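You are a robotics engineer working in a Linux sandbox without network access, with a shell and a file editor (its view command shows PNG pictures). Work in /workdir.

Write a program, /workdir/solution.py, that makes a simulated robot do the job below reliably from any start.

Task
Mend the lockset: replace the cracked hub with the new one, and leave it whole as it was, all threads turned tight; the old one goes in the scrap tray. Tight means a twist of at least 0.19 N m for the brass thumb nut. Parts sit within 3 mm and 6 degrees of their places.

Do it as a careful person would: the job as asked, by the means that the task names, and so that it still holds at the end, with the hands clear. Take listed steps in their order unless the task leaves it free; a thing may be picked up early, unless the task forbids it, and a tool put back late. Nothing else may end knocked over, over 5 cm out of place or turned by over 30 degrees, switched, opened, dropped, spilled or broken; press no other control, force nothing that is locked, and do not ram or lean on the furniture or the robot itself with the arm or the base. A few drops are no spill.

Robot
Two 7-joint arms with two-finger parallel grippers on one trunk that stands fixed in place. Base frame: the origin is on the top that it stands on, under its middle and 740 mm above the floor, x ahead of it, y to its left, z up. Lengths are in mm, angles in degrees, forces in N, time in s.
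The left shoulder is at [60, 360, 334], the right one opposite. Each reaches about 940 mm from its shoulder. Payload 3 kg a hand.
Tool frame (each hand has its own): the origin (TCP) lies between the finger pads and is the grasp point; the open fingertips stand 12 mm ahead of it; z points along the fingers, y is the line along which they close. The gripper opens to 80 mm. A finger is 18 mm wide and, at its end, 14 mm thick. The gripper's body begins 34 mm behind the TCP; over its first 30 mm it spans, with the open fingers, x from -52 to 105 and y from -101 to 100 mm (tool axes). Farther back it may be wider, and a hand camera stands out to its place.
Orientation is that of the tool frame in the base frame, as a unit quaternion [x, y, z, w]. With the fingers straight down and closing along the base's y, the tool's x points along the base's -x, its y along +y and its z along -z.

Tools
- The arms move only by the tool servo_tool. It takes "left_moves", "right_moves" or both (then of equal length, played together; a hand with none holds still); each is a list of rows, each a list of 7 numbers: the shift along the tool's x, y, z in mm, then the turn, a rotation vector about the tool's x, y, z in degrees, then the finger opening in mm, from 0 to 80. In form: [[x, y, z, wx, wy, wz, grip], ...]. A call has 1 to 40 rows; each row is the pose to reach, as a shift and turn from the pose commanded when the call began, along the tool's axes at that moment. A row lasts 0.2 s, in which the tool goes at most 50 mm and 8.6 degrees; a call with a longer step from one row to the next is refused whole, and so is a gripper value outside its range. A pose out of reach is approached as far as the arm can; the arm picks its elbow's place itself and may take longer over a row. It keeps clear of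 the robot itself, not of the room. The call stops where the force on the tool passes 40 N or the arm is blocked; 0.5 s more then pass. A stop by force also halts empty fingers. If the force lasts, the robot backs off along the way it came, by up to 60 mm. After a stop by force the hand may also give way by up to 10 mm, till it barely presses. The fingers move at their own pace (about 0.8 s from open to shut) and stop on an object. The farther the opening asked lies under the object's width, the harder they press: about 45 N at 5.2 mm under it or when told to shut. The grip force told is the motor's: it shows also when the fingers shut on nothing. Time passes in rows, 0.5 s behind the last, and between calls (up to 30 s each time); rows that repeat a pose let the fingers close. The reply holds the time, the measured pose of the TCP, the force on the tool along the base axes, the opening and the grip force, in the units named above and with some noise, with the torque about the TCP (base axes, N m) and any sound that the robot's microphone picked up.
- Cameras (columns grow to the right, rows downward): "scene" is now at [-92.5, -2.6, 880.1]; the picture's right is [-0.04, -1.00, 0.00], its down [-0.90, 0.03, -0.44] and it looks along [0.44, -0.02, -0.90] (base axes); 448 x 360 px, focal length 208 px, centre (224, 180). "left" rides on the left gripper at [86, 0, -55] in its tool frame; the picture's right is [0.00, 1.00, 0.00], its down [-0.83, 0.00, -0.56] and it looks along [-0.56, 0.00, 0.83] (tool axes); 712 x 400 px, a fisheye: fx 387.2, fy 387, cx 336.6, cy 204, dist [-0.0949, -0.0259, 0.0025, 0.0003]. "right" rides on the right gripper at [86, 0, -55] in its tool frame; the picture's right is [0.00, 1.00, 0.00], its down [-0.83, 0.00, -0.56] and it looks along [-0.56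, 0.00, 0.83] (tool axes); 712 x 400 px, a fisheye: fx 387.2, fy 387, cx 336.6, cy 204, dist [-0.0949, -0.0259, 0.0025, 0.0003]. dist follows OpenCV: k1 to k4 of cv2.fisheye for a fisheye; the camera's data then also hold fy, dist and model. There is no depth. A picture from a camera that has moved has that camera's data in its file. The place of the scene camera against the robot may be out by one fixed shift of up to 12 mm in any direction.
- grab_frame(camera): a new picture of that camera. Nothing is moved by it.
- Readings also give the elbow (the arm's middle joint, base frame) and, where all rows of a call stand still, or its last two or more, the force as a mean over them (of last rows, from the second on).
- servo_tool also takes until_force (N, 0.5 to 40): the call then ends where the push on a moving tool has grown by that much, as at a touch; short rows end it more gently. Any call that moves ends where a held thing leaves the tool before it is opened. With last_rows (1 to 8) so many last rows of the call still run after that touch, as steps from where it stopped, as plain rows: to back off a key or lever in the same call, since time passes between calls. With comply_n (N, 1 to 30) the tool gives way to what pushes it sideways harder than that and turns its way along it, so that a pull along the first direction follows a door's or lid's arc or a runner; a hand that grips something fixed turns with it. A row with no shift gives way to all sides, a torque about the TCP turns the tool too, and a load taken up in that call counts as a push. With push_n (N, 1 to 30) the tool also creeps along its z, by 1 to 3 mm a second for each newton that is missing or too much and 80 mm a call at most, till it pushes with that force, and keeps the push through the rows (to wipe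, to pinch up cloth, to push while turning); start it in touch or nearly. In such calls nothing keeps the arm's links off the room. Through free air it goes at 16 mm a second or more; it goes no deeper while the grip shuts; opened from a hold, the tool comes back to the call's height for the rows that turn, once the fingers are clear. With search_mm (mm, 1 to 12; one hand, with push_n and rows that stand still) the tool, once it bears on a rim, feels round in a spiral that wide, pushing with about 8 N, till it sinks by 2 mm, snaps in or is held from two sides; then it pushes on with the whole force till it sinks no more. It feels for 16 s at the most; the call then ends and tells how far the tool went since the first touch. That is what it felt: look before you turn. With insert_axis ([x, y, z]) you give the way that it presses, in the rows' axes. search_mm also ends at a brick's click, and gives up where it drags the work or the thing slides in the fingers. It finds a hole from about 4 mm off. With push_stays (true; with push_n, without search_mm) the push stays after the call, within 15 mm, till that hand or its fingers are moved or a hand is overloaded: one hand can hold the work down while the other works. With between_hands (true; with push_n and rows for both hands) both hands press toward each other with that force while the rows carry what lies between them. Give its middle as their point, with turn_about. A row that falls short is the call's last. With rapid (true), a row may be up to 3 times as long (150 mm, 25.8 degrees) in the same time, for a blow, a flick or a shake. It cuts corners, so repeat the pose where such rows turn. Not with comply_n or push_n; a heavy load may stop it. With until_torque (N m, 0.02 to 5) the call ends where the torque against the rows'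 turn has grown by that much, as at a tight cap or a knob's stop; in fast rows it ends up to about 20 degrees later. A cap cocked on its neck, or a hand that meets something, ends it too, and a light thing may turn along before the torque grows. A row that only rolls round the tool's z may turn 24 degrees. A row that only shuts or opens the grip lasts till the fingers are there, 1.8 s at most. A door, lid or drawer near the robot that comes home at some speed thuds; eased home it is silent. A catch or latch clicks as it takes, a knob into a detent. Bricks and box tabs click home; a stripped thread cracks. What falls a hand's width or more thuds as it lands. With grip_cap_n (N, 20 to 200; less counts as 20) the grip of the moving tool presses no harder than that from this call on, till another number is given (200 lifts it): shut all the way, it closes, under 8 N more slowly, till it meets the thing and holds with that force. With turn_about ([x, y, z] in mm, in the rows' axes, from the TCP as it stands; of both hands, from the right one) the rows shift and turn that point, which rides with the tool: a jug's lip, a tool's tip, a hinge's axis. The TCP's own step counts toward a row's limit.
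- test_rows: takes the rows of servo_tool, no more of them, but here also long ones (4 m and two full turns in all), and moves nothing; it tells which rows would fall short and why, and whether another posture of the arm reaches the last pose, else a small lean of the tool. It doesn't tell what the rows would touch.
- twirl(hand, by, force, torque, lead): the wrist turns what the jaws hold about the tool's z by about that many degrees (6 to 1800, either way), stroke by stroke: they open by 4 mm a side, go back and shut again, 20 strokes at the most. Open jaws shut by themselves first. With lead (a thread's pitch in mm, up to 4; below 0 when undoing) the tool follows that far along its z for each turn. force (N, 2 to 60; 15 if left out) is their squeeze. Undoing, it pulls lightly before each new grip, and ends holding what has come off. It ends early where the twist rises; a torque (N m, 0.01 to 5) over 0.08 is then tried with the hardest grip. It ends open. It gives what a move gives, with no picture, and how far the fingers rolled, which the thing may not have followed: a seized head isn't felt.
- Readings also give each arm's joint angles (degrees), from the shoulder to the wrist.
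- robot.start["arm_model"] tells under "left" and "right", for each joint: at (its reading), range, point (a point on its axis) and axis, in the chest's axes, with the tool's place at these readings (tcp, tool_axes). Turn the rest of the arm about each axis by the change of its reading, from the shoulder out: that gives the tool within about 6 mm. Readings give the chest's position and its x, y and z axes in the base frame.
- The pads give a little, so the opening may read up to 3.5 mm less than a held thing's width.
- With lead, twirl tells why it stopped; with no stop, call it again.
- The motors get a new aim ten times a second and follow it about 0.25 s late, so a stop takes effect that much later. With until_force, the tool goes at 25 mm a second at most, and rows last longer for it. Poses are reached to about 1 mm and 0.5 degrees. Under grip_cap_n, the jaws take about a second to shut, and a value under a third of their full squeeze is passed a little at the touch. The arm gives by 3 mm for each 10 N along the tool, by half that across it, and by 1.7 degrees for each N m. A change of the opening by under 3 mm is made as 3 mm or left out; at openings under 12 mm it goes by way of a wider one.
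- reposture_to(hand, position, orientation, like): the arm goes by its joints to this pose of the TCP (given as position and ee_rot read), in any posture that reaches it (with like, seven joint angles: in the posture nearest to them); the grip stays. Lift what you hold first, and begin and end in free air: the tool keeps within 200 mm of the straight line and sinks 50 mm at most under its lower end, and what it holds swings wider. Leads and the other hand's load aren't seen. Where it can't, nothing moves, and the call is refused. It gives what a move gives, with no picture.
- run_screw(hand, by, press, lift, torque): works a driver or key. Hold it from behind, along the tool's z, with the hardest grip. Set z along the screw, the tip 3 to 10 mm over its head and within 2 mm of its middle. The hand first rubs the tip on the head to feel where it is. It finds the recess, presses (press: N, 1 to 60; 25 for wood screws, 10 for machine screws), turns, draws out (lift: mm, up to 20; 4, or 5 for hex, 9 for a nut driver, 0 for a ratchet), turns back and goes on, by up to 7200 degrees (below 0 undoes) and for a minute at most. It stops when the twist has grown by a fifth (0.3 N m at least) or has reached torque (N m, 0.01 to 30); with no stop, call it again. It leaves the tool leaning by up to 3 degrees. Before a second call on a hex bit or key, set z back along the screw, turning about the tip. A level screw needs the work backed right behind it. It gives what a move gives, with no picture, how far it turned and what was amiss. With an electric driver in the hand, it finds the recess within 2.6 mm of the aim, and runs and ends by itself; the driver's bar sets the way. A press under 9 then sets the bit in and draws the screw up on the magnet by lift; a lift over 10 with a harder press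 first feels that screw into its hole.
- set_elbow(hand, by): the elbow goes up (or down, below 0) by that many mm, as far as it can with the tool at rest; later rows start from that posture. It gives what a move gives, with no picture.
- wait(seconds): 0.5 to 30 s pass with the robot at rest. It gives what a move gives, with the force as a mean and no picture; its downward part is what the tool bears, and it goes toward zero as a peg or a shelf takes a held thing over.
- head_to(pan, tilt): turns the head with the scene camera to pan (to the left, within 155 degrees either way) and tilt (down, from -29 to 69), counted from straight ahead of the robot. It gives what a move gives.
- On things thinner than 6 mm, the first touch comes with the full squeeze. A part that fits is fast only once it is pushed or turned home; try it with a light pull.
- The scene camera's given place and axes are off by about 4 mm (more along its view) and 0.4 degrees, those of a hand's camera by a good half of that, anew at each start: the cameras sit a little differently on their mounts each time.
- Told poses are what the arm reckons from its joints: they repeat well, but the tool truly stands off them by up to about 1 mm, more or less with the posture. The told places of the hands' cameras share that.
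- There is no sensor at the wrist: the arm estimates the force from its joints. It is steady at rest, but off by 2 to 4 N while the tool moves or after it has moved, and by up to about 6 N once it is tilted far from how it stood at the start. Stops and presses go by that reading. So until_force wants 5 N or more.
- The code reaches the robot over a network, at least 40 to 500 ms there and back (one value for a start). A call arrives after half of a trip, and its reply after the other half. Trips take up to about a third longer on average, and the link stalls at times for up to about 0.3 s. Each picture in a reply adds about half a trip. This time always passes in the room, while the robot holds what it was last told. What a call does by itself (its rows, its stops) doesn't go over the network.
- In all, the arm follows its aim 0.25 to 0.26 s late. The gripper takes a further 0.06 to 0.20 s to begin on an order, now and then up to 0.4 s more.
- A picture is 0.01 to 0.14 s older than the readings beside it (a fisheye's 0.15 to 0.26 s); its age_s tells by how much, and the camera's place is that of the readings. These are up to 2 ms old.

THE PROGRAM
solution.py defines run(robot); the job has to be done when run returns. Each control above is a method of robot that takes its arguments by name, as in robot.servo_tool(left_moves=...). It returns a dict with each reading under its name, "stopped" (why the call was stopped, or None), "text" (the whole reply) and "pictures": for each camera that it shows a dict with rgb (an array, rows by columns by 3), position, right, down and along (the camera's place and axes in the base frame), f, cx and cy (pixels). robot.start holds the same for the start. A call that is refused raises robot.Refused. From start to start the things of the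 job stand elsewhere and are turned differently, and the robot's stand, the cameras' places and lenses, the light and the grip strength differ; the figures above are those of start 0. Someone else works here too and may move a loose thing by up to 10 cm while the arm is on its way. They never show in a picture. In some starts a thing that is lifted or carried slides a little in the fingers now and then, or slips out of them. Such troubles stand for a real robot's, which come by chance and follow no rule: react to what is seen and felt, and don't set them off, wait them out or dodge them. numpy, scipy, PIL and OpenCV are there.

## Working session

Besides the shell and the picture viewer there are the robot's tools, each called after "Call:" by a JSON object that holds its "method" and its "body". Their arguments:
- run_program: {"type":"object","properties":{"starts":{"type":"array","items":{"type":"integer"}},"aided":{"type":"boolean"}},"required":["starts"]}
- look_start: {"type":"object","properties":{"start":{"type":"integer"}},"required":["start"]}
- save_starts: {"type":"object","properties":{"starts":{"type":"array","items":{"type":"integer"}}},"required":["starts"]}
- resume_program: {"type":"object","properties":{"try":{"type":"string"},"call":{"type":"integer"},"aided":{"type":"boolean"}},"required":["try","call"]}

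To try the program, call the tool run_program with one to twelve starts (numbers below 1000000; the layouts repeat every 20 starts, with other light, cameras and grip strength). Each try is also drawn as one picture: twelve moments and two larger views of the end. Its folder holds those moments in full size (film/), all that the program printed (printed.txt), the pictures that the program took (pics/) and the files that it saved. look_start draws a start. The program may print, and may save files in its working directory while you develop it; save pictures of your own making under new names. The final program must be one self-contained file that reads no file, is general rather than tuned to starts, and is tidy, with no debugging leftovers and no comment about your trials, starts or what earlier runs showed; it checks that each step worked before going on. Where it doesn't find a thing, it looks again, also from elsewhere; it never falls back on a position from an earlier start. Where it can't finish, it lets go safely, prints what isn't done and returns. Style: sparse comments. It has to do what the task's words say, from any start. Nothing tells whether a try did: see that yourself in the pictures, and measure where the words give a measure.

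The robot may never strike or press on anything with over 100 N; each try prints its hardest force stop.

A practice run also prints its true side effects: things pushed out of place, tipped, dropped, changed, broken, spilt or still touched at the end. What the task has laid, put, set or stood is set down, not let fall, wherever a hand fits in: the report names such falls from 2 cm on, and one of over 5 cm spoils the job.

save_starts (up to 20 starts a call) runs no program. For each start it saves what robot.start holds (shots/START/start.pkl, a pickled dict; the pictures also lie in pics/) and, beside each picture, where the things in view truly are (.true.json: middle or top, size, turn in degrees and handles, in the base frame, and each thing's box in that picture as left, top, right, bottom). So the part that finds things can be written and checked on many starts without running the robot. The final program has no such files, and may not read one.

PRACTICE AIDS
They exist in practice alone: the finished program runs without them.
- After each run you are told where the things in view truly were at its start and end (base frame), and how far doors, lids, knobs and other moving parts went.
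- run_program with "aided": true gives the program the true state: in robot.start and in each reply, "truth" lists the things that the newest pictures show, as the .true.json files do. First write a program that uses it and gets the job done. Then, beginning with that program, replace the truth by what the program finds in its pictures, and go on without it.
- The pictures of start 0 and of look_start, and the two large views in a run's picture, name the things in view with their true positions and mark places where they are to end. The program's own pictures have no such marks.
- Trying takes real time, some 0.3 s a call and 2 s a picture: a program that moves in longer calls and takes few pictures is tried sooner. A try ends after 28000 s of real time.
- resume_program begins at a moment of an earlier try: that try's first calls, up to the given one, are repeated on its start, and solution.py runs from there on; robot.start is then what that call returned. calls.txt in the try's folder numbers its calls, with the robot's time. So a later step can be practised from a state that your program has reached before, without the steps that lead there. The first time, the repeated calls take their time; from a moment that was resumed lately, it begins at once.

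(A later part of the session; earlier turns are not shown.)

```bash
cd /workdir; ls -la src src_v1 dev; cat src/build.sh; wc -l src/*.py; cat src/a_vision.py
```

```text
dev:
total 80
drwxr-xr-x  2 agent agent 4096 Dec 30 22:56 .
drwxr-xr-x 11 agent agent 4096 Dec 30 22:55 ..
-rw-r--r--  1 agent agent 4035 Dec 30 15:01 base.py
-rw-r--r--  1 agent agent 2144 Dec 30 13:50 cam.py
-rw-r--r--  1 agent agent 1665 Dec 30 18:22 d2.py
-rw-r--r--  1 agent agent 1611 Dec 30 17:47 dbg.py
-rw-r--r--  1 agent agent  176 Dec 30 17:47 mr0.npy
-rw-r--r--  1 agent agent  289 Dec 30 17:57 s1.py
-rw-r--r--  1 agent agent  994 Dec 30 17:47 t1.py
-rw-r--r--  1 agent agent 1240 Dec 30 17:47 t2.py
-rw-r--r--  1 agent agent  864 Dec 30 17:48 t3.py
-rw-r--r--  1 agent agent 3056 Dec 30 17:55 t4.py
-rw-r--r--  1 agent agent  386 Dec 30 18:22 u1.py
-rw-r--r--  1 agent agent 1433 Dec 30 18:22 u2.py
-rw-r--r--  1 agent agent 1817 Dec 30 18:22 u3.py
-rw-r--r--  1 agent agent  420 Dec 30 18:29 u4.py
-rw-r--r--  1 agent agent 7612 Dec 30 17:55 vis.py
-rw-r--r--  1 agent agent 1127 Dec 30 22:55 w1.py
-rw-r--r--  1 agent agent  999 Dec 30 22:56 w2.py

src:
total 80
drwxr-xr-x  2 agent agent  4096 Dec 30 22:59 .
drwxr-xr-x 11 agent agent  4096 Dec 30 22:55 ..
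-rw-r--r--  1 agent agent 13755 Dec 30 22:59 a_vision.py
-rw-r--r--  1 agent agent  4833 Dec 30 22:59 b_parts.py
-rwxr-xr-x  1 agent agent   575 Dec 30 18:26 build.sh
-rw-r--r--  1 agent agent  6631 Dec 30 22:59 c_bench.py
-rw-r--r--  1 agent agent  7509 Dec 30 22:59 c_hand.py
-rw-r--r--  1 agent agent 19773 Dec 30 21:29 d_job.py
-rw-r--r--  1 agent agent  1462 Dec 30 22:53 x_lean.py
-rw-r--r--  1 agent agent  2831 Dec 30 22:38 z_dev.py

src_v1:
total 64
drwxr-xr-x  2 agent agent  4096 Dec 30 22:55 .
drwxr-xr-x 11 agent agent  4096 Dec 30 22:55 ..
-rw-r--r--  1 agent agent 11553 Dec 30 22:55 a_vision.py
-rw-r--r--  1 agent agent  3887 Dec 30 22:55 b_parts.py
-rwxr-xr-x  1 agent agent   575 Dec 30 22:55 build.sh
-rw-r--r--  1 agent agent  5082 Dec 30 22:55 c_hand.py
-rw-r--r--  1 agent agent 19773 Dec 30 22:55 d_job.py
-rw-r--r--  1 agent agent  1462 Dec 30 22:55 x_lean.py
-rw-r--r--  1 agent agent  2831 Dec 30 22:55 z_dev.py
#!/bin/bash
# build.sh [dev|final] [run first last]
cd /workdir/src
if [ "$1" = final ]; then cat a_vision.py b_parts.py c_hand.py d_job.py | grep -v '^ *note(' > ../solution.py
else cat a_vision.py b_parts.py c_hand.py d_job.py z_dev.py > ../solution.py
  if [ -n "$2" ]; then python -c "
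import pickle
b=open('/workdir/runs/$2/state$3.pkl','rb').read(); print('FIRST, LAST, STATE =', $3, ',', ${4:-99}, ',', repr(b)); import sys; print('resume at call', pickle.loads(b)['calls'], file=sys.stderr)" >> ../solution.py; fi
fi
python -m py_compile ../solution.py && echo built
  315 src/a_vision.py
  111 src/b_parts.py
  116 src/c_bench.py
  161 src/c_hand.py
  424 src/d_job.py
   28 src/x_lean.py
   50 src/z_dev.py
 1205 total
"""Mend a rim lock: strip it, scrap the cracked hub, fit the new one and build the lock up again."""
import cv2
import numpy as np
from scipy.optimize import least_squares
from scipy.spatial import ConvexHull
from scipy.spatial.transform import Rotation


class Failed(Exception):
    pass


class Lost(Failed):
    pass


# A pose is x, y, z, the yaw, and the lean about x and y (mm, degrees).

def pose(x=0.0, y=0.0, z=0.0, yaw=0.0):
    return np.array([x, y, z, yaw, 0.0, 0.0])


def wrap(angle, period=360.0):
    return (angle + period / 2) % period - period / 2


def spin(x, y, z):
    return cv2.Rodrigues(np.radians([x, y, z]))[0]


def axes_of(p):
    return spin(p[4], p[5], 0.0) @ spin(0.0, 0.0, p[3])


def pose_of(point, axes):
    up = axes[:, 2]
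    sine = np.hypot(up[0], up[1]) + 1e-12
    lean = np.array([-up[1], up[0]]) / sine * np.degrees(np.arctan2(sine, up[2]))
    flat = spin(*lean, 0.0).T @ axes
    return np.r_[point, np.degrees(np.arctan2(flat[1, 0], flat[0, 0])), lean]


def compose(a, b):
    return pose_of(a[:3] + axes_of(a) @ b[:3], axes_of(a) @ axes_of(b))


def inverse(p):
    return pose_of(-axes_of(p).T @ p[:3], axes_of(p).T)


def upright(p, z=None):
    return pose(p[0], p[1], p[2] if z is None else z, p[3])


def leaning(angle):
    return np.array([0, 0, 0, 0, 0, angle], float)


def tilt(p):
    return np.hypot(p[4], p[5])


def carried(points, p):
    return points @ axes_of(p).T + p[:3]


def apart(a, b):
    return np.hypot(a[0] - b[0], a[1] - b[1])


# An outline is rows of point, anticlockwise tangent and polarity (1 lighter inside, -1 darker, 0 either).

def placed(shape, p):
    axes = axes_of(p)
    return np.c_[shape[:, :3] @ axes.T + p[:3], shape[:, 3:6] @ axes.T, shape[:, 6]]


def seen_from(outline, p, eye):
    return placed(outline((eye - p[:3]) @ axes_of(p)), p)


def line(a, b, n, sign=0):
    a, b = np.array(a, float), np.array(b, float)
    t = (np.arange(n)[:, None] + 1) / (n + 1)
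    return np.c_[a + t * (b - a), np.tile((b - a) / np.linalg.norm(b - a), (n, 1)), np.full(n, sign)]


def path(corners, z, n, sign=0):
    return np.vstack([line((*a, z), (*b, z), n, sign) for a, b in zip(corners, corners[1:])])


def arc(x, y, z, r, n, sign=0, middle=0.0, half=180.0):
    a = np.radians(middle + half * ((2 * np.arange(n) + 1) / n - 1))
    return np.c_[x + r * np.cos(a), y + r * np.sin(a), np.full(n, z), -np.sin(a), np.cos(a), np.zeros(n), np.full(n, sign)]


def bearing(x, y, eye):
    return np.degrees(np.arctan2(eye[1] - y, eye[0] - x))


def flanks(x, y, r, z0, z1, eye, n):
    a = np.radians(bearing(x, y, eye))
    b = np.arccos(min(r / apart((x, y), eye), 1.0))
    left, right = [(x + r * np.cos(t), y + r * np.sin(t)) for t in (a + b, a - b)]
    return np.vstack([line((*left, z0), (*left, z1), n), line((*right, z1), (*right, z0), n)])


def slab(x, y, z0, z1, eye, n, sign=0):
    """Silhouette of a box with half sides x and y: the lower edge of the sides in view, else the upper."""
    corners = [(-x, -y), (x, -y), (x, y), (-x, y), (-x, -y)]
    facing = [eye[1] < -y, eye[0] > x, eye[1] > y, eye[0] < -x]
    return np.vstack([path(corners[k:k + 2], z0 if facing[k] else z1, n, sign) for k in range(4)])


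def contour(x, y, profile, eye, n, sign=0, middle=0.0, half=180.0):
    """Silhouette of a convex turned body given as (radius, z) pairs; angles count from its far side."""
    r, z = np.array(profile, float).T
    eye = eye - [x, y, 0]
    sight = np.array([0, 0, z.mean()]) - eye
    distance = np.linalg.norm(sight)
    sight /= distance
    side = np.cross([0, 0, 1], sight)
    side /= np.linalg.norm(side)
    a = np.radians(middle + half * ((2 * np.arange(n) + 1) / n - 1))[:, None]
    normal = np.cos(a) * np.cross(sight, side) + np.sin(a) * side
    for _ in range(4):
        flat = np.hypot(normal[:, 0], normal[:, 1])[:, None]
        k = np.argmax(flat * r + normal[:, 2:] * z, axis=1)
        points = np.c_[normal[:, :2] / flat * r[k, None], z[k]]
        normal = normal - sight * (normal * (points - eye)).sum(1)[:, None] / distance
    tangent = np.cross(normal, points - eye)
    return np.c_[points + [x, y, 0], tangent / np.linalg.norm(tangent, axis=1, keepdims=True), np.full(n, sign)]


def turned(profile):
    return np.vstack([arc(0, 0, z, r, 24)[:, :3] for r, z in profile])


def block(xs, ys, zs):
    return np.array([(x, y, z) for x in xs for y in ys for z in zs], float)


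def walls(x, y, thick, top):
    return [body for s in (1, -1) for body in (block((s * x, s * (x - thick)), (-y, y), (0, top)),
                                               block((-x, x), (s * y, s * (y - thick)), (0, top)))]


class Solid:
    """Something made of convex bodies, each given by its corners."""

    def __init__(self, *bodies):
        self.bodies, self.points = bodies, np.vstack(bodies)
        self.hulls = [ConvexHull(body) for body in bodies]
        self.middle = (self.points.min(0) + self.points.max(0)) / 2

    def outline(self, eye):
        """The silhouette and the sharp edges in view from any side."""
        edges = []
        for hull in self.hulls:
            normals, beside = hull.equations[:, :3], hull.neighbors
            front = hull.equations @ np.r_[eye, 1] > 0
            sharp = ((normals[:, None] * normals[beside]).sum(2) < 0.6) & (beside > np.arange(len(beside))[:, None])
            for face, k in np.argwhere(front[:, None] & (~front[beside] | sharp)):
                a, b = hull.points[np.delete(hull.simplices[face], k)]
                edges.append(line(a, b, int(np.linalg.norm(b - a) / 2.5) + 1))
        shape = np.vstack(edges)
        for hull in self.hulls:
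            outside = shape[:, :3] @ hull.equations[:, :3].T + hull.equations[:, 3] + 0.1
            rate = (eye - shape[:, :3]) @ hull.equations[:, :3].T + 1e-9
            crossing = -outside / rate
            shape = shape[np.where(rate < 0, crossing, 0).max(1) > np.where(rate > 0, crossing, 1).min(1)]
        return shape


class View:
    """A picture with its camera; the mount corrects the camera's told pose (mm, degrees, its own axes)."""

    def __init__(self, picture, mount=np.zeros(6)):
        self.picture = picture
        self.image = cv2.GaussianBlur(np.asarray(picture['rgb'], np.float32), (0, 0), 0.6)
        self.remount(mount)

    def remount(self, mount):
        told = np.array([self.picture[k] for k in ('right', 'down', 'along')], float)
        self.eye = np.array(self.picture['position'], float) + mount[:3] @ told
        self.axes = spin(*mount[3:]) @ told

    def pixels(self, points):
        c, q = self.picture, (points - self.eye) @ self.axes.T
        if 'dist' in c:
            r = np.hypot(q[..., 0], q[..., 1]) + 1e-9
            t = np.minimum(np.arctan2(r, q[..., 2]), 1.3)
            scale = t * np.polyval([*c['dist'][::-1], 1.0], t * t) / r
        else:
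            scale = 1 / np.maximum(q[..., 2], 1.0)
        return q[..., :2] * scale[..., None] * [c['f'], c.get('fy', c['f'])] + [c['cx'], c['cy']]

    def sees(self, uv):
        c, (h, w) = self.picture, self.image.shape[:2]
        inside = (uv[..., 0] > 3) & (uv[..., 0] < w - 4) & (uv[..., 1] > 3) & (uv[..., 1] < h - 4)
        if 'dist' in c:
            inside &= np.hypot(uv[..., 0] - c['cx'], uv[..., 1] - c['cy']) < 0.84 * c['f']
        return inside

    def colours(self, uv):
        uv = uv.astype(np.float32)
        return cv2.remap(self.image, uv[..., 0], uv[..., 1], cv2.INTER_LINEAR, borderMode=cv2.BORDER_REPLICATE)

    def plan(self, centre, z, half, cell):
        """The picture laid on the level z, in cells along x and y round the centre, and where it is in view."""
        steps = np.arange(-half, half + 1) * cell
        x, y = np.meshgrid(centre[0] + steps, centre[1] + steps, indexing='ij')
        uv = self.pixels(np.stack([x, y, np.full_like(x, z)], -1))
        return self.colours(uv), self.sees(uv)

    def edges(self, shape, reach):
        """The nearest strong edge across each outline point: its pixel, normal and strength."""
        uv = self.pixels(shape[:, :3])
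        along = self.pixels(shape[:, :3] + 0.3 * shape[:, 3:6]) - uv
        along /= np.linalg.norm(along, axis=1, keepdims=True) + 1e-9
        normal = along[:, ::-1] * [-1, 1]
        steps = np.arange(-reach - 1.5, reach + 1.6, 0.5)
        across = uv[:, None] + steps[:, None] * normal[:, None]
        profile = sum(self.colours(across + k * along[:, None]) for k in (-1, 0, 1)) / 3
        change = (profile[:, 2:] - profile[:, :-2]) / np.sqrt(profile.mean(2)[:, 1:-1, None] + 25) * 10
        strength = np.linalg.norm(change, axis=2) / np.sqrt(3)
        strength *= np.where(shape[:, 6:7] * change.sum(2) > 0, 0.1, 1.0)
        inner = strength[:, 1:-1]
        peak = (inner >= strength[:, :-2]) & (inner >= strength[:, 2:])
        best = np.argmax(peak * np.sqrt(inner) * np.exp(-0.5 * (steps[2:-2] / reach) ** 2), axis=1)
        rows = np.arange(len(uv))
        a, b, c = (strength[rows, best + k] for k in range(3))
        offset = steps[best + 2] + 0.5 * np.clip((a - c) / (2 * (a - 2 * b + c) - 1e-9), -1, 1)
        return uv + offset[:, None] * normal, normal, b * peak[rows, best] * self.sees(uv)


NEAR, FAR = (6, 4, 3, 2, 2), (10, 7, 4, 3, 2)


def solve(views, model, start, slack, reaches=NEAR):
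    """Fit model(parameters, view) to the edges; slack is how far each parameter is trusted (0: fixed).
    Returns the parameters and the share of the outline that lies on an edge, all directions counting alike."""
    start, slack = np.array(start, float), np.array(slack, float)
    free, x = np.flatnonzero(slack), start.copy()
    prior = 1 / slack[free] ** 2
    for reach in reaches:
        found = [view.edges(model(x, view), reach) for view in views]
        weight = np.concatenate([np.clip((strength - 1.5) / 6, 0, 1) for _, _, strength in found])

        def misfit(p):
            return np.concatenate([((view.pixels(model(p, view)[:, :3]) - uv) * normal).sum(1)
                                   for view, (uv, normal, _) in zip(views, found)])

        error = misfit(x)
        slope = np.stack([(misfit(x + 0.01 * np.eye(len(x))[k]) - error) / 0.01 for k in free], 1)
        step = np.zeros(len(free))
        for spread in reach * np.array([1, 0.6, 0.4, 0.3, 0.3]):
            w = weight / (1 + ((error + slope @ step) / spread) ** 2) ** 2
            step = -np.linalg.solve(slope.T @ (slope * w[:, None]) + np.diag(prior),
                                    slope.T @ (w * error) + prior * (x - start)[free])
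        x[free] += step
    seen = np.concatenate([view.sees(uv) for view, (uv, _, _) in zip(views, found)])
    normals = np.vstack([normal for _, normal, _ in found])
    hit = (np.abs(misfit(x)) < 1.0) & (weight > 0.2)
    expected = (normals.T * np.where(seen, 1.0, 0.3)) @ normals + 1e-6 * np.eye(2)
    return x, np.trace(np.linalg.solve(expected, normals[hit].T @ normals[hit])) / 2


def refine(views, outline, start, slack, reaches=NEAR):
    shapes = {view: outline((view.eye - start[:3]) @ axes_of(start)) for view in views}
    return solve(views, lambda p, view: placed(shapes[view], p), start, slack, reaches)


def edge_field(view, centre, z, half, cell):
    image, seen = view.plan(centre, z, half, cell)
    image = 20 * np.sqrt(cv2.GaussianBlur(image, (0, 0), 0.6) + 25)
    image += 1.5 * (image - image.mean(2, keepdims=True))
    gx, gy = (cv2.Sobel(image, cv2.CV_32F, *order) / 8 for order in ((0, 1), (1, 0)))
    xx, yy, xy = (gx * gx).mean(2), (gy * gy).mean(2), (gx * gy).mean(2)
    power = xx + yy + 16
    field = [(xx - yy) / power, 2 * xy / power, gx.mean(2) / np.sqrt(power), gy.mean(2) / np.sqrt(power)]
    return np.array([cv2.GaussianBlur(f * seen, (0, 0), 0.8) for f in field], np.float32)


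def candidates(view, outline, guess, span, turns, cell, count):
    """The poses within span of the guess at which the outline best matches the picture's edges."""
    n = int(span / cell)
    half = n + int((np.hypot(*seen_from(outline, guess, view.eye)[:, :2].T - guess[:2, None]).max() + 10) / cell)
    fields, scores = {}, np.zeros((len(turns), 2 * n + 1, 2 * n + 1), np.float32)
    for score, turn in zip(scores, turns):
        shape = seen_from(outline, guess + pose(yaw=turn), view.eye)[::2]
        level = 6.0 * np.round(shape[:, 2] / 6)
        a, b = ((view.eye + (p - view.eye) * ((level - view.eye[2]) / (p[:, 2] - view.eye[2]))[:, None])[:, :2]
                for p in (shape[:, :3], shape[:, :3] + 0.3 * shape[:, 3:6]))
        normals = ((b - a) / (np.linalg.norm(b - a, axis=1, keepdims=True) + 1e-9))[:, ::-1] * [1, -1]
        cells = np.clip(np.round((a - guess[:2]) / cell).astype(int) + half - n, 0, 2 * (half - n))
        for z, (i, j), (nx, ny), sign in zip(level, cells, normals.tolist(), shape[:, 6].tolist()):
            if z not in fields:
                fields[z] = edge_field(view, guess, z, half, cell)
            f = fields[z][:, i:i + 2 * n + 1, j:j + 2 * n + 1]
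            score += -sign * nx * f[2] - sign * ny * f[3] if sign else (nx * nx - ny * ny) * f[0] + 2 * nx * ny * f[1]
        score /= len(shape)
    best = scores.max(0)
    peaks = np.argwhere(best >= cv2.dilate(best, np.ones((5, 5))))
    peaks = sorted(peaks, key=lambda p: -best[p[0], p[1]])[:count]
    return [guess + pose((i - n) * cell, (j - n) * cell, 0, turns[scores[:, i, j].argmax()]) for i, j in peaks]


def matches(view, outline, guess, span, turns=(0,), slack=(3, 3, 0, 0, 0, 0)):
    """Fitted poses near the guess with their shares, the best first."""
    cell, count = (2.0, 6) if span > 20 else (1.0, 2)
    fits = [refine([view], outline, p, slack) for p in candidates(view, outline, guess, span, turns, cell, count)]
    return sorted(fits, key=lambda fit: -fit[1])
```

```bash
cd /workdir; cat src/b_parts.py; cat src/c_bench.py
```

```text
# The parts, each in its own frame with z = 0 at its foot; the lock's frame has z = 0 on the table.

BOARD_TOP = 12.0
STUDS = (36.0, -61.0), (-36.0, 61.0)
PIVOT = -19.5, 15.5
SPINDLE = 0.0, -32.0
KNOB_HEAD = [(14.2 + 13.3 * np.cos(t), 66.9 + 14.3 * np.sin(t)) for t in np.radians(np.linspace(-90, 90, 19))]

KNOB = Solid(turned(KNOB_HEAD), turned([(13.8, 32), (13.8, 42)]), turned([(9, 42), (9, 53)]), block((-4, 4), (-4, 4), (0, 32)))
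ROSE = Solid(turned([(23, 0), (23, 9.6), (12, 12.9)]))
NUT = Solid(turned([(12.1, 4), (12.1, 14)]), turned([(7.5, 0), (7.5, 4)]))
COVER = Solid(block((-50, 50), (-75, 75), (0, 3)), block((-16, 16), (8, 26), (3, 17.5)))
LEVER = Solid(block((-6.7, 6.7), (-58, -6), (0.5, 12)), turned([(7, 0), (7, 12.5)]))
STAND = Solid(turned([(23.8, 0), (23.8, 36)]))
TRAY = Solid(block((-55, 55), (-45, 45), (-4, 0)), *walls(55, 45, 6, 18))
CASE = Solid(block((-170, 170), (-400, 400), (0, BOARD_TOP)), block((-50, 50), (-75, 75), (0, 16)), *walls(50, 75, 3, 40),
             *walls(62, 87, 12, 20), block((-40, 42), (55, 92), (0, 36)),
             *(turned([(5, 0), (3, 55)]) + [x, y, 0] for x, y in STUDS))
HUB = Solid(turned([(9.4, 0), (9.4, 38)]), block((-24, 24), (-4.5, 4.5), (3, 9.3)))


def knob_outline(eye):
    return contour(0, 0, KNOB_HEAD, eye, 70, 1)


def held_knob_outline(eye):
    sides = [line((x, y, a), (x, y, b), 16) for x, y, a, b in ((-4, 4, 18, 0), (-4, -4, 0, 18))]
    return np.vstack([contour(0, 0, KNOB_HEAD, eye, 24, 1, 180, 65), arc(0, 0, 32, 13.8, 20, 0, 180, 70),
                      *sides, path([(-4, 4), (-4, -4)], 0, 12)])


def stand_outline(eye):
    return np.vstack([arc(0, 0, 36, 23.8, 60), arc(0, 0, 36, 9.4, 24), flanks(0, 0, 23.8, 2, 35, eye, 10),
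                      arc(0, 0, 0, 23.8, 20, 0, bearing(0, 0, eye), 60)])


def rose_outline(eye):
    return np.vstack([arc(0, 0, 12.9, 10.5, 36), contour(0, 0, [(23, 0), (23, 9.6), (12, 12.9)], eye, 70)])


def nut_top(eye):
    return np.vstack([arc(0, 0, 14, 12.1, 48), arc(0, 0, 14, 2.7, 16, -1)])


def nut_outline(eye):
    return np.vstack([nut_top(eye), arc(0, 0, 4, 12.1, 20, 0, bearing(0, 0, eye), 70)])


def keyhole(z):
    return np.vstack([arc(7, 17, z, 4, 16, -1, 0, 140), path([(3, 18.4), (-10.9, 20.1)], z, 10, -1),
                      path([(-10.9, 20.1), (-10.9, 13.9)], z, 4, -1), path([(-10.9, 13.9), (3, 15.6)], z, 10, -1)])


def cover_outline(eye):
    holes = [arc(x, y, z, r, n, 0, bearing(x, y, eye) + side, 45) for z, side in ((3, 0), (0, 180))
             for (x, y), r, n in ((STUDS[0], 3.4, 4), (STUDS[1], 3.4, 4), (SPINDLE, 10.7, 10))]
    return np.vstack([slab(50, 75, 0, 3, eye, 26, -1), keyhole(17.5), *holes])


def lever_outline(eye):
    return np.vstack([path([(-6.7, -7), (-6.7, -58)], 11.5, 20), path([(-6.7, -58), (6.7, -58)], 11.5, 10),
                      path([(6.7, -58), (6.7, -7)], 11.5, 20), arc(0, 0, 12.8, 7, 20, 0, 90, 115),
                      arc(0, 0, 12.8, 3.2, 16, -1)])


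def hub_top(eye):
    return np.vstack([contour(0, 0, [(9.4, 28), (9.4, 37), (8.4, 38)], eye, 24, 0, 0, 85),
                      slab(4.25, 4.25, 38, 38, eye, 8, -1)])


def hub_outline(eye):
    arm = path([(11, -4.5), (24, -4.5), (24, 4.5), (11, 4.5)], 9.3, 7)
    return np.vstack([hub_top(eye), flanks(0, 0, 9.4, 14, 35, eye, 8), arm, placed(arm, pose(yaw=180))])


def stud_outline(eye):
    return np.vstack([contour(0, 0, [(2.5, 0), (2.5, 11), (1.5, 12)], eye, 12, 0, 0, 80), flanks(0, 0, 2.5, 1, 11, eye, 8)])


def covered_lock_outline(eye):
    return np.vstack([slab(50, 75, 43, 43, eye, 36), keyhole(57.5)])


def closed_lock_outline(eye):
    return np.vstack([covered_lock_outline(eye), *(seen_from(nut_top, pose(x, y, 43), eye) for x, y in STUDS)])


def whole_lock_outline(eye):
    return np.vstack([slab(50, 75, 12, 43, eye, 20, -1), closed_lock_outline(eye)[::2],
                      seen_from(knob_outline, pose(*SPINDLE, 23.5), eye)[::2]])


def open_lock_outline(eye):
    studs = [seen_from(stud_outline, pose(x, y, 43), eye) for x, y in STUDS]
    return np.vstack([slab(50, 75, 40, 40, eye, 36), *studs])


def find_tray(view, guess, span):
    """The pose of the red tray, if all of it is in view."""
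    cell = 3.0
    half = int(span / cell)
    image, seen = view.plan(guess, 28, half, cell)
    r, g, b = image.transpose(2, 0, 1) + 5
    red = cv2.morphologyEx(((r > 1.8 * g) & (g < 1.45 * b) & seen).astype(np.uint8), cv2.MORPH_CLOSE, np.ones((5, 5)))
    for blob in sorted(cv2.findContours(red, cv2.RETR_EXTERNAL, cv2.CHAIN_APPROX_NONE)[0], key=cv2.contourArea)[::-1]:
        (j, i), sides, angle = cv2.minAreaRect(blob)
        if 75 < min(sides) * cell < 120 and 95 < max(sides) * cell < 140:
            return pose(guess[0] + (i - half) * cell, guess[1] + (j - half) * cell, 16, 90 * (sides[0] > sides[1]) - angle)
    return None


class Thing:
    """Something to be found. period is its symmetry in degrees (0: round), over the hand's pose for a close look."""

    def __init__(self, name, outline=None, period=0, over=pose(), solid=None):
        self.name, self.outline, self.period, self.over, self.solid = name, outline, period, over, solid
        self.pose = None

    def fits(self, view, guess, span, swing):
        turns = np.arange(-swing, swing + 1, 5) if self.period else (0,)
        return matches(view, self.outline, guess, span, turns, (3, 3, 0, 3 if self.period else 0, 0, 0))


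class Part(Thing):
    """A part of the lock. It has a seat into which it goes by depth, a width between the fingers and a gap for them,
    the room it needs on the board, and leans at which it may come to rest. Its place is one of
    lock, hand, board, stand, tray and astray."""

    def __init__(self, name, outline, period, grip, solid, seat, depth, width, gap, room, leans):
        super().__init__(name, outline, period, grip, solid)
        self.seat, self.depth, self.width, self.gap, self.room = seat, depth, width, gap, room
        self.rests = [self.rest(lean) for lean in ((0, 0), *leans)]
        self.grips = [(grip + pose(yaw=yaw), width, gap) for yaw in range(0, 360, 180 if period == 360 else 30)]
        self.place, self.spot = 'lock', None

    def rest(self, lean):
        leant = np.r_[0, 0, 0, 0, lean]
        return leant - pose(*self.middle(leant)[:2], carried(self.solid.points, leant)[:, 2].min())

    def middle(self, p):
        return carried(self.solid.middle, p)


class Relief:
    """The heights of everything round the lock, in cells of 2 mm."""

    def __init__(self, lock, things):
        self.origin = inverse(compose(lock, pose(-400, -600)))
        x, y = np.mgrid[-400:400:2, -600:600:2]
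        leaflet = np.clip((x - 182) * 1.4, 0, 270) * (np.abs(y) < 270)
        self.heights = np.where(y < -440, 90, leaflet).astype(np.float32)
        bodies = [carried(body, compose(self.origin, thing.pose)) for thing in things for body in thing.solid.bodies]
        for body in sorted(bodies, key=lambda b: b[:, 2].max()):
            cv2.fillConvexPoly(self.heights, cv2.convexHull(np.round(body[:, 1::-1] / 2).astype(np.int32)), body[:, 2].max())
        self.heights = cv2.dilate(self.heights, np.ones((3, 3)))

    def clearance(self, points):
        cells = np.round(carried(points, self.origin)[..., :2] / 2).astype(int)
        i, j = np.clip(cells, 0, np.array(self.heights.shape) - 1).T
        return np.min(points[..., 2] - self.heights[i, j])


class Bench:
    """What is on the work board, and where it was last seen."""

    def __init__(self):
        side, flipped = (90, 0), (179, 0)
        self.lock = Thing('lock', whole_lock_outline, 360, pose(0, -15, 125, 90), CASE)
        self.stand = Thing('stand', stand_outline, solid=STAND)
        self.tray = Thing('tray', solid=TRAY)
        self.knob = Part('knob', knob_outline, 0, pose(z=68.5), KNOB, seat=pose(*SPINDLE, 23.5), depth=30.5,
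                         width=53, gap=76, room=(60, 60), leans=[(67, 0)])
        self.rose = Part('rose', rose_outline, 0, pose(z=14, yaw=90), ROSE, seat=pose(*SPINDLE, 43), depth=11,
                         width=45.2, gap=58, room=(48, 30), leans=[side, flipped])
        self.nuts = [Part('nut', nut_outline, 0, pose(z=14.5, yaw=90), NUT, seat=pose(*stud, 43), depth=7,
                          width=23.9, gap=33, room=(36, 24), leans=[side, flipped]) for stud in STUDS]
        self.cover = Part('cover', cover_outline, 360, pose(0, 17, 17, 180), COVER, seat=pose(z=40), depth=15,
                          width=17.8, gap=32, room=(58, 83), leans=[(0, 14), (0, -14), (10, 0), (-10, 0)])
        self.lever = Part('lever', lever_outline, 360, pose(0, -13, 15, 90), LEVER, seat=pose(*PIVOT, 26), depth=12.5,
                          width=13.3, gap=22, room=(30, 44), leans=[(0, 90)])
        self.lever.grips += [(pose(0, -25.5, 12, yaw), 65, 78) for yaw in (0, 180)]
        self.old_hub, self.new_hub = (Part(name, hub_outline, 180, pose(z=36, yaw=90), HUB, seat=pose(*SPINDLE, 16), depth=9,
                                           width=18.5, gap=32, room=(45, 45), leans=[side])
                                      for name in ('cracked hub', 'new hub'))
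        self.new_hub.place = 'board'
        self.parts = [self.cover, self.lever, self.rose, *self.nuts, self.old_hub, self.new_hub, self.knob]

    def seat(self, part):
        return compose(self.lock.pose, part.seat)

    def known(self, without=None):
        things = [self.lock, self.stand, self.tray] + [p for p in self.parts if p.place not in ('hand', 'astray')]
        return [thing for thing in things if thing.pose is not None and thing is not without]

    def relief(self, without=None):
        return Relief(pose() if self.lock.pose is None else self.lock.pose, self.known(without))

    def shift(self, lock):
        """Take a new pose of the lock, and with it of everything else on the board."""
        change = compose(lock, inverse(self.lock.pose))
        for thing in self.known():
            thing.pose = compose(change, thing.pose)

    def in_tray(self, part):
        x, y, z = carried(part.middle(part.pose), inverse(self.tray.pose))
        return abs(x) < 46 and abs(y) < 36 and z < 23

    def free_spots(self, part, hands, blocked=()):
        """Places on the board that the hands reach, with room for the part and the fingers; the nearest first."""
        taken = [(thing.pose[:3], room) for thing, room in ((self.lock, (66, 92)), (self.tray, (72, 72)), (self.stand, (60, 60)))
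                 if thing.pose is not None]
        for other in self.parts:
            if other is not part and other.place == 'board' and other.pose is not None:
                taken.append((other.middle(other.pose), other.room))
            elif other is not part and other.spot is not None:
                taken.append((other.spot, other.room))
        taken += [(point, part.room) for point in blocked]
        taken = [(carried(point, inverse(self.lock.pose)), np.add(room, part.room)) for point, room in taken]
        spots = []
        for x, y in sorted(((x, y) for x in range(-136, 121, 4) for y in range(-320, 321, 8)), key=lambda p: np.hypot(*p)):
            if all(abs(x - p[0]) >= room[0] or abs(y - p[1]) >= room[1] for p, room in taken):
                spot = carried(np.array([x, y, BOARD_TOP]), self.lock.pose)
                if all(hand.reaches(spot, 25) for hand in hands) and all(apart(spot, other) > 70 for other in spots):
                    spots.append(spot)
        return spots[:6]
```

```bash
cd /workdir; cat src/c_hand.py; cat src/z_dev.py
```

```text
PITCH = 0.8
FLIP = np.array([-1.0, 1.0, -1.0])  # between the tool's axes and a pose's, whose z points up


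def patch(xs, ys, z):
    return block(*(np.linspace(a, b, int((b - a) / 6) + 2) for a, b in (xs, ys)), (z,))


# The undersides of the gripper's body, its camera and the wrist, with a margin.
PALM = np.vstack([patch((-52, 52), (-101, 101), 32), patch((-106, -52), (-30, 30), 47),
                  *(turned([(r, z)]) for r, z in ((55, 70), (60, 100), (65, 130), (70, 160), (80, 200)))])


class Hand:
    def __init__(self, robot, bench, side, home, height):
        model = robot.start['arm_model'][side]
        self.robot, self.bench, self.side, self.home, self.height = robot, bench, side, home, height
        self.shoulder, self.limits = model['point'][0][:2], model['range'][6]
        self.sense = -np.sign(np.dot(model['axis'][6], model['tool_axes'][2]))
        self.mount, self.calibrated, self.opening = np.zeros(6), False, 80.0
        self.load = self.hold = self.span = None
        self.read(robot.start)

    def read(self, reply):
        axes = Rotation.from_quat(reply[self.side + '_ee_rot']).as_matrix() * FLIP
        self.pose = pose_of(reply[self.side + '_position'], axes)
        self.wrist = reply[self.side + '_joint angles'][6]
        self.width = reply[self.side + '_gripper_width']
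        if self.load and self.width < self.span - 4:
            part, self.load = self.load, None
            part.pose, part.place = compose(self.pose, self.hold), 'astray'
            raise Failed(f'the {part.name} slipped out of the fingers')
        return reply['stopped']

    def moves(self, rows):
        return {self.side + '_moves': [[float(v) for v in (*row, self.opening)] for row in rows]}

    def play(self, rows, **options):
        return self.read(self.robot.servo_tool(**self.moves(rows), **options))

    def look(self):
        return View(self.robot.grab_frame(camera=self.side)['pictures'][self.side], self.mount)

    def grip(self, opening):
        self.opening = opening
        self.play([np.zeros(6)])

    def take(self, part, hold):
        self.load, self.hold, self.span, part.place = part, hold, self.width, 'hand'

    def release(self, place):
        part, self.load = self.load, None
        part.pose, part.place = compose(self.pose, self.hold), place
        self.grip(min(max(part.gap, self.width + 9), 80))

    def reaches(self, point, margin=0):
        return 290 + margin < apart(point, self.shoulder) < 745 - margin

    def within_reach(self, p):
        distance = apart(p, self.shoulder)
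        return p + pose(*(p[:2] - self.shoulder) * (np.clip(distance, 300, 740) / distance - 1))

    def shape(self, opening):
        """Points on the hand's underside, in its own frame."""
        finger = np.vstack([patch((-9, 9), (opening / 2, opening / 2 + 14), -12),
                            patch((-9, 9), (opening / 2 + 14, opening / 2 + 20), 8)])
        return np.vstack([finger, finger * [1, -1, 1], PALM])

    def floor(self, poses):
        """The least height at which the hand and its load pass over the work at these poses."""
        points, relief = self.shape(self.width), self.bench.relief()
        if self.load:
            corners = carried(self.load.solid.points, self.hold)
            points = np.vstack([points, *(corners + (corners.mean(0) - corners) * k / 8 for k in range(8))])
        return max(self.height, *(p[2] - relief.clearance(carried(points, p)) + 11 for p in poses))

    def step_to(self, goal):
        """The way to a pose, by the turn that the wrist has room for."""
        step = goal - self.pose
        swing = wrap(bearing(*self.shoulder, goal) - bearing(*self.shoulder, self.pose))
        turns = wrap(step[3]) + np.array([0, -360, 360])
        step[3] = turns[np.argmin(np.abs(self.wrist + self.sense * (turns - swing) - np.mean(self.limits)))]
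        return step

    def row(self, p):
        way = compose(inverse(self.pose), p)
        return np.r_[way[:3] * FLIP, Rotation.from_matrix(axes_of(way)).as_rotvec(degrees=True) * FLIP]

    def can_go(self, goal):
        step = self.step_to(np.r_[goal[:2], self.floor([goal]), goal[3:]])
        rows = [self.row(self.pose + step * k / 8) for k in range(1, 9)] + [self.row(goal)]
        return 'every row is in reach' in self.robot.test_rows(**self.moves(rows))['text']

    def move(self, goal, rest=0):
        """Go straight to a pose. Rows count from the measured pose, so a repeat corrects what is left."""
        step = self.step_to(goal)
        turn = np.linalg.norm(step[3:]) + 0.4 * tilt(step)
        if turn + tilt(step) > 170:
            self.move(self.pose + step / 2)
            return self.move(goal, rest)
        n = int(max(np.linalg.norm(step[:3]) / (25 if self.load else 45), turn / 8)) + 1
        stopped = self.play([self.row(self.pose + step * min(k / n, 1)) for k in range(1, n + rest + 1)])
        miss = self.row(goal)
        if stopped or np.linalg.norm(miss[:3]) > 6 or np.linalg.norm(miss[3:]) > 3:
            raise Failed(f'the {self.side} hand fell short of its goal')

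    def down(self):
        return -axes_of(self.pose)[2] * FLIP

    def glide(self, z, force, creep=0):
        """Go slowly up or down to a height, slower still over the last mm, and tell whether a touch ended it."""
        way = self.pose[2] - z
        creep = np.clip(creep, 0, max(way, 0))
        n = min(int(abs(way - creep) / 5) + 1, 30)
        depths = np.r_[np.linspace(0, way - creep, n + 1)[1:], np.linspace(way - creep, way, int(creep / 1.7) + 1)[1:]]
        return bool(self.play([np.r_[self.down() * depth, 0, 0, 0] for depth in depths], until_force=force))

    def rise(self, z):
        if self.pose[2] < z - 3:
            n = int((z - self.pose[2]) / 25) + 1
            self.play([self.row(self.pose + pose(z=(z - self.pose[2]) * k / n)) for k in range(1, n + 1)])

    def travel(self, goal, rest=0):
        """Go to a pose, or as near above it as clears the work."""
        step = self.step_to(goal)
        floor = self.floor([self.pose + step * k / 24 for k in range(25)])
        end = np.r_[goal[:2], max(goal[2], self.floor([goal])), goal[3:]]
        self.rise(floor)
        if end[2] < floor - 3:
            self.move(np.r_[goal[:2], floor, goal[3:]])
        self.move(end, rest)

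    def settle(self, goal):
        """Come down to just above a pose, lined up with it as closely as the arm allows."""
        if self.pose[2] > goal[2] + 12:
            self.move(goal + pose(z=7))
        for above in (5, 4, 3):
            self.move(goal + pose(z=above))
            if apart(self.pose, goal) < 0.3:
                break

    def push(self, rows=(np.zeros(6),) * 6, **options):
        self.play(rows, push_n=12, insert_axis=self.down().tolist(), **options)

    def room(self, direction):
        """How far the hand can still turn anticlockwise (1) or clockwise (-1)."""
        return abs(self.limits[int(direction * self.sense > 0)] - self.wrist) - 14

    def roll(self, by, opening, lead=0.0, **options):
        n = int(abs(by) / 23.5) + 1
        first = int(opening == self.opening)
        self.opening = opening
        return self.play([np.array([0, 0, -lead / 360, 0, 0, -1]) * by * k / n for k in range(first, n + 1)], **options)

    def twirl(self, **options):
        return self.read(self.robot.twirl(hand=self.side, force=30, **options)) or ''

    def park(self):
        self.travel(pose(self.shoulder[0] + 420, self.shoulder[1] * 1.4, 335, self.home / 3))




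import pickle, time
np.set_printoptions(precision=2, suppress=True, linewidth=200)
def note(*a):
    print('  *', *[round(float(x), 2) if isinstance(x, (float, np.floating)) else x for x in a])
NAMES = ('hub', 'nut', 'lever', 'cover', 'rose', 'knob', 'scrap')
class Logged:
    def __init__(s, robot, calls=0, pics=0):
        s.robot, s.start, s.Refused, s.calls, s.pics = robot, robot.start, robot.Refused, calls, pics
    def __getattr__(s, name):
        def call(**kw):
            r = getattr(s.robot, name)(**kw); s.calls += 1
            if name == 'grab_frame':
                s.pics += 1
                print(f'[{s.calls}] PIC', kw['camera'], '; '.join(f"{t['name'].split()[-1]} {[int(v) for v in t['centre']]} {t['yaw']:.0f} {t.get('tilt')}" for t in r.get('truth', []) if 'centre' in t and any(n in t['name'] for n in NAMES)))
                return r
            side = kw.get('hand') or ('left' if 'left_moves' in kw else 'right')
            rows = kw.get(side + '_moves')
            p = pose_of(r[side + '_position'], Rotation.from_quat(r[side + '_ee_rot']).as_matrix() * FLIP)
            extra = {k: v for k, v in kw.items() if not k.endswith('moves') and k != 'hand'}
            sounds = {k: v for k, v in r.items() if 'sound' in k and v} or [l for l in r['text'].split('\n') if 'sound' in l or 'heard' in l]
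            print(f"[{s.calls}] {r['time_s']:.0f}s {side[0]} {name[:5]}", len(rows) if rows else '', extra or '', p.round(1), 'j7', round(r[side + '_joint angles'][6]), 'F', r[side + '_force'], 'w', r[side + '_gripper_width'], r[side + '_grip_force'], (r['stopped'] or '')[:150].replace('the commanded pose', '|').split('|')[0], sounds or '')
            return r
        return call
def state(job):
    keep = lambda o: {k: v for k, v in vars(o).items() if k in ('pose', 'place', 'spot', 'mount', 'opening')}
    return dict(things=[keep(o) for o in (job.lock, job.stand, *job.parts, job.left, job.right)], tray=job.tray, calls=job.robot.calls)
def restore(job, s):
    for o, d in zip((job.lock, job.stand, *job.parts, job.left, job.right), s['things']):
        if isinstance(o, Hand): d = {k: v for k, v in d.items() if k != 'pose'}
        vars(o).update(d)
    job.tray, job.robot.calls = s['tray'], s['calls']
_carry = Job.carry_out
def _logged(job, step, *parts):
    job.k = getattr(job, 'k', -1) + 1
    if job.k < FIRST or job.k > LAST: return
    print('=== STEP', job.k, step.__name__, [p.name for p in parts], 'after call', job.robot.calls)
    pickle.dump(state(job), open(f'state{job.k}.pkl', 'wb'))
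    _carry(job, step, *parts)
Job.carry_out = _logged
_init = Job.__init__
def _restored(job, robot):
    _init(job, robot)
    if STATE: restore(job, pickle.loads(STATE))
Job.__init__ = _restored
_run = run
def run(robot):
    _run(Logged(robot))
FIRST, LAST, STATE = 0, 99, None
```

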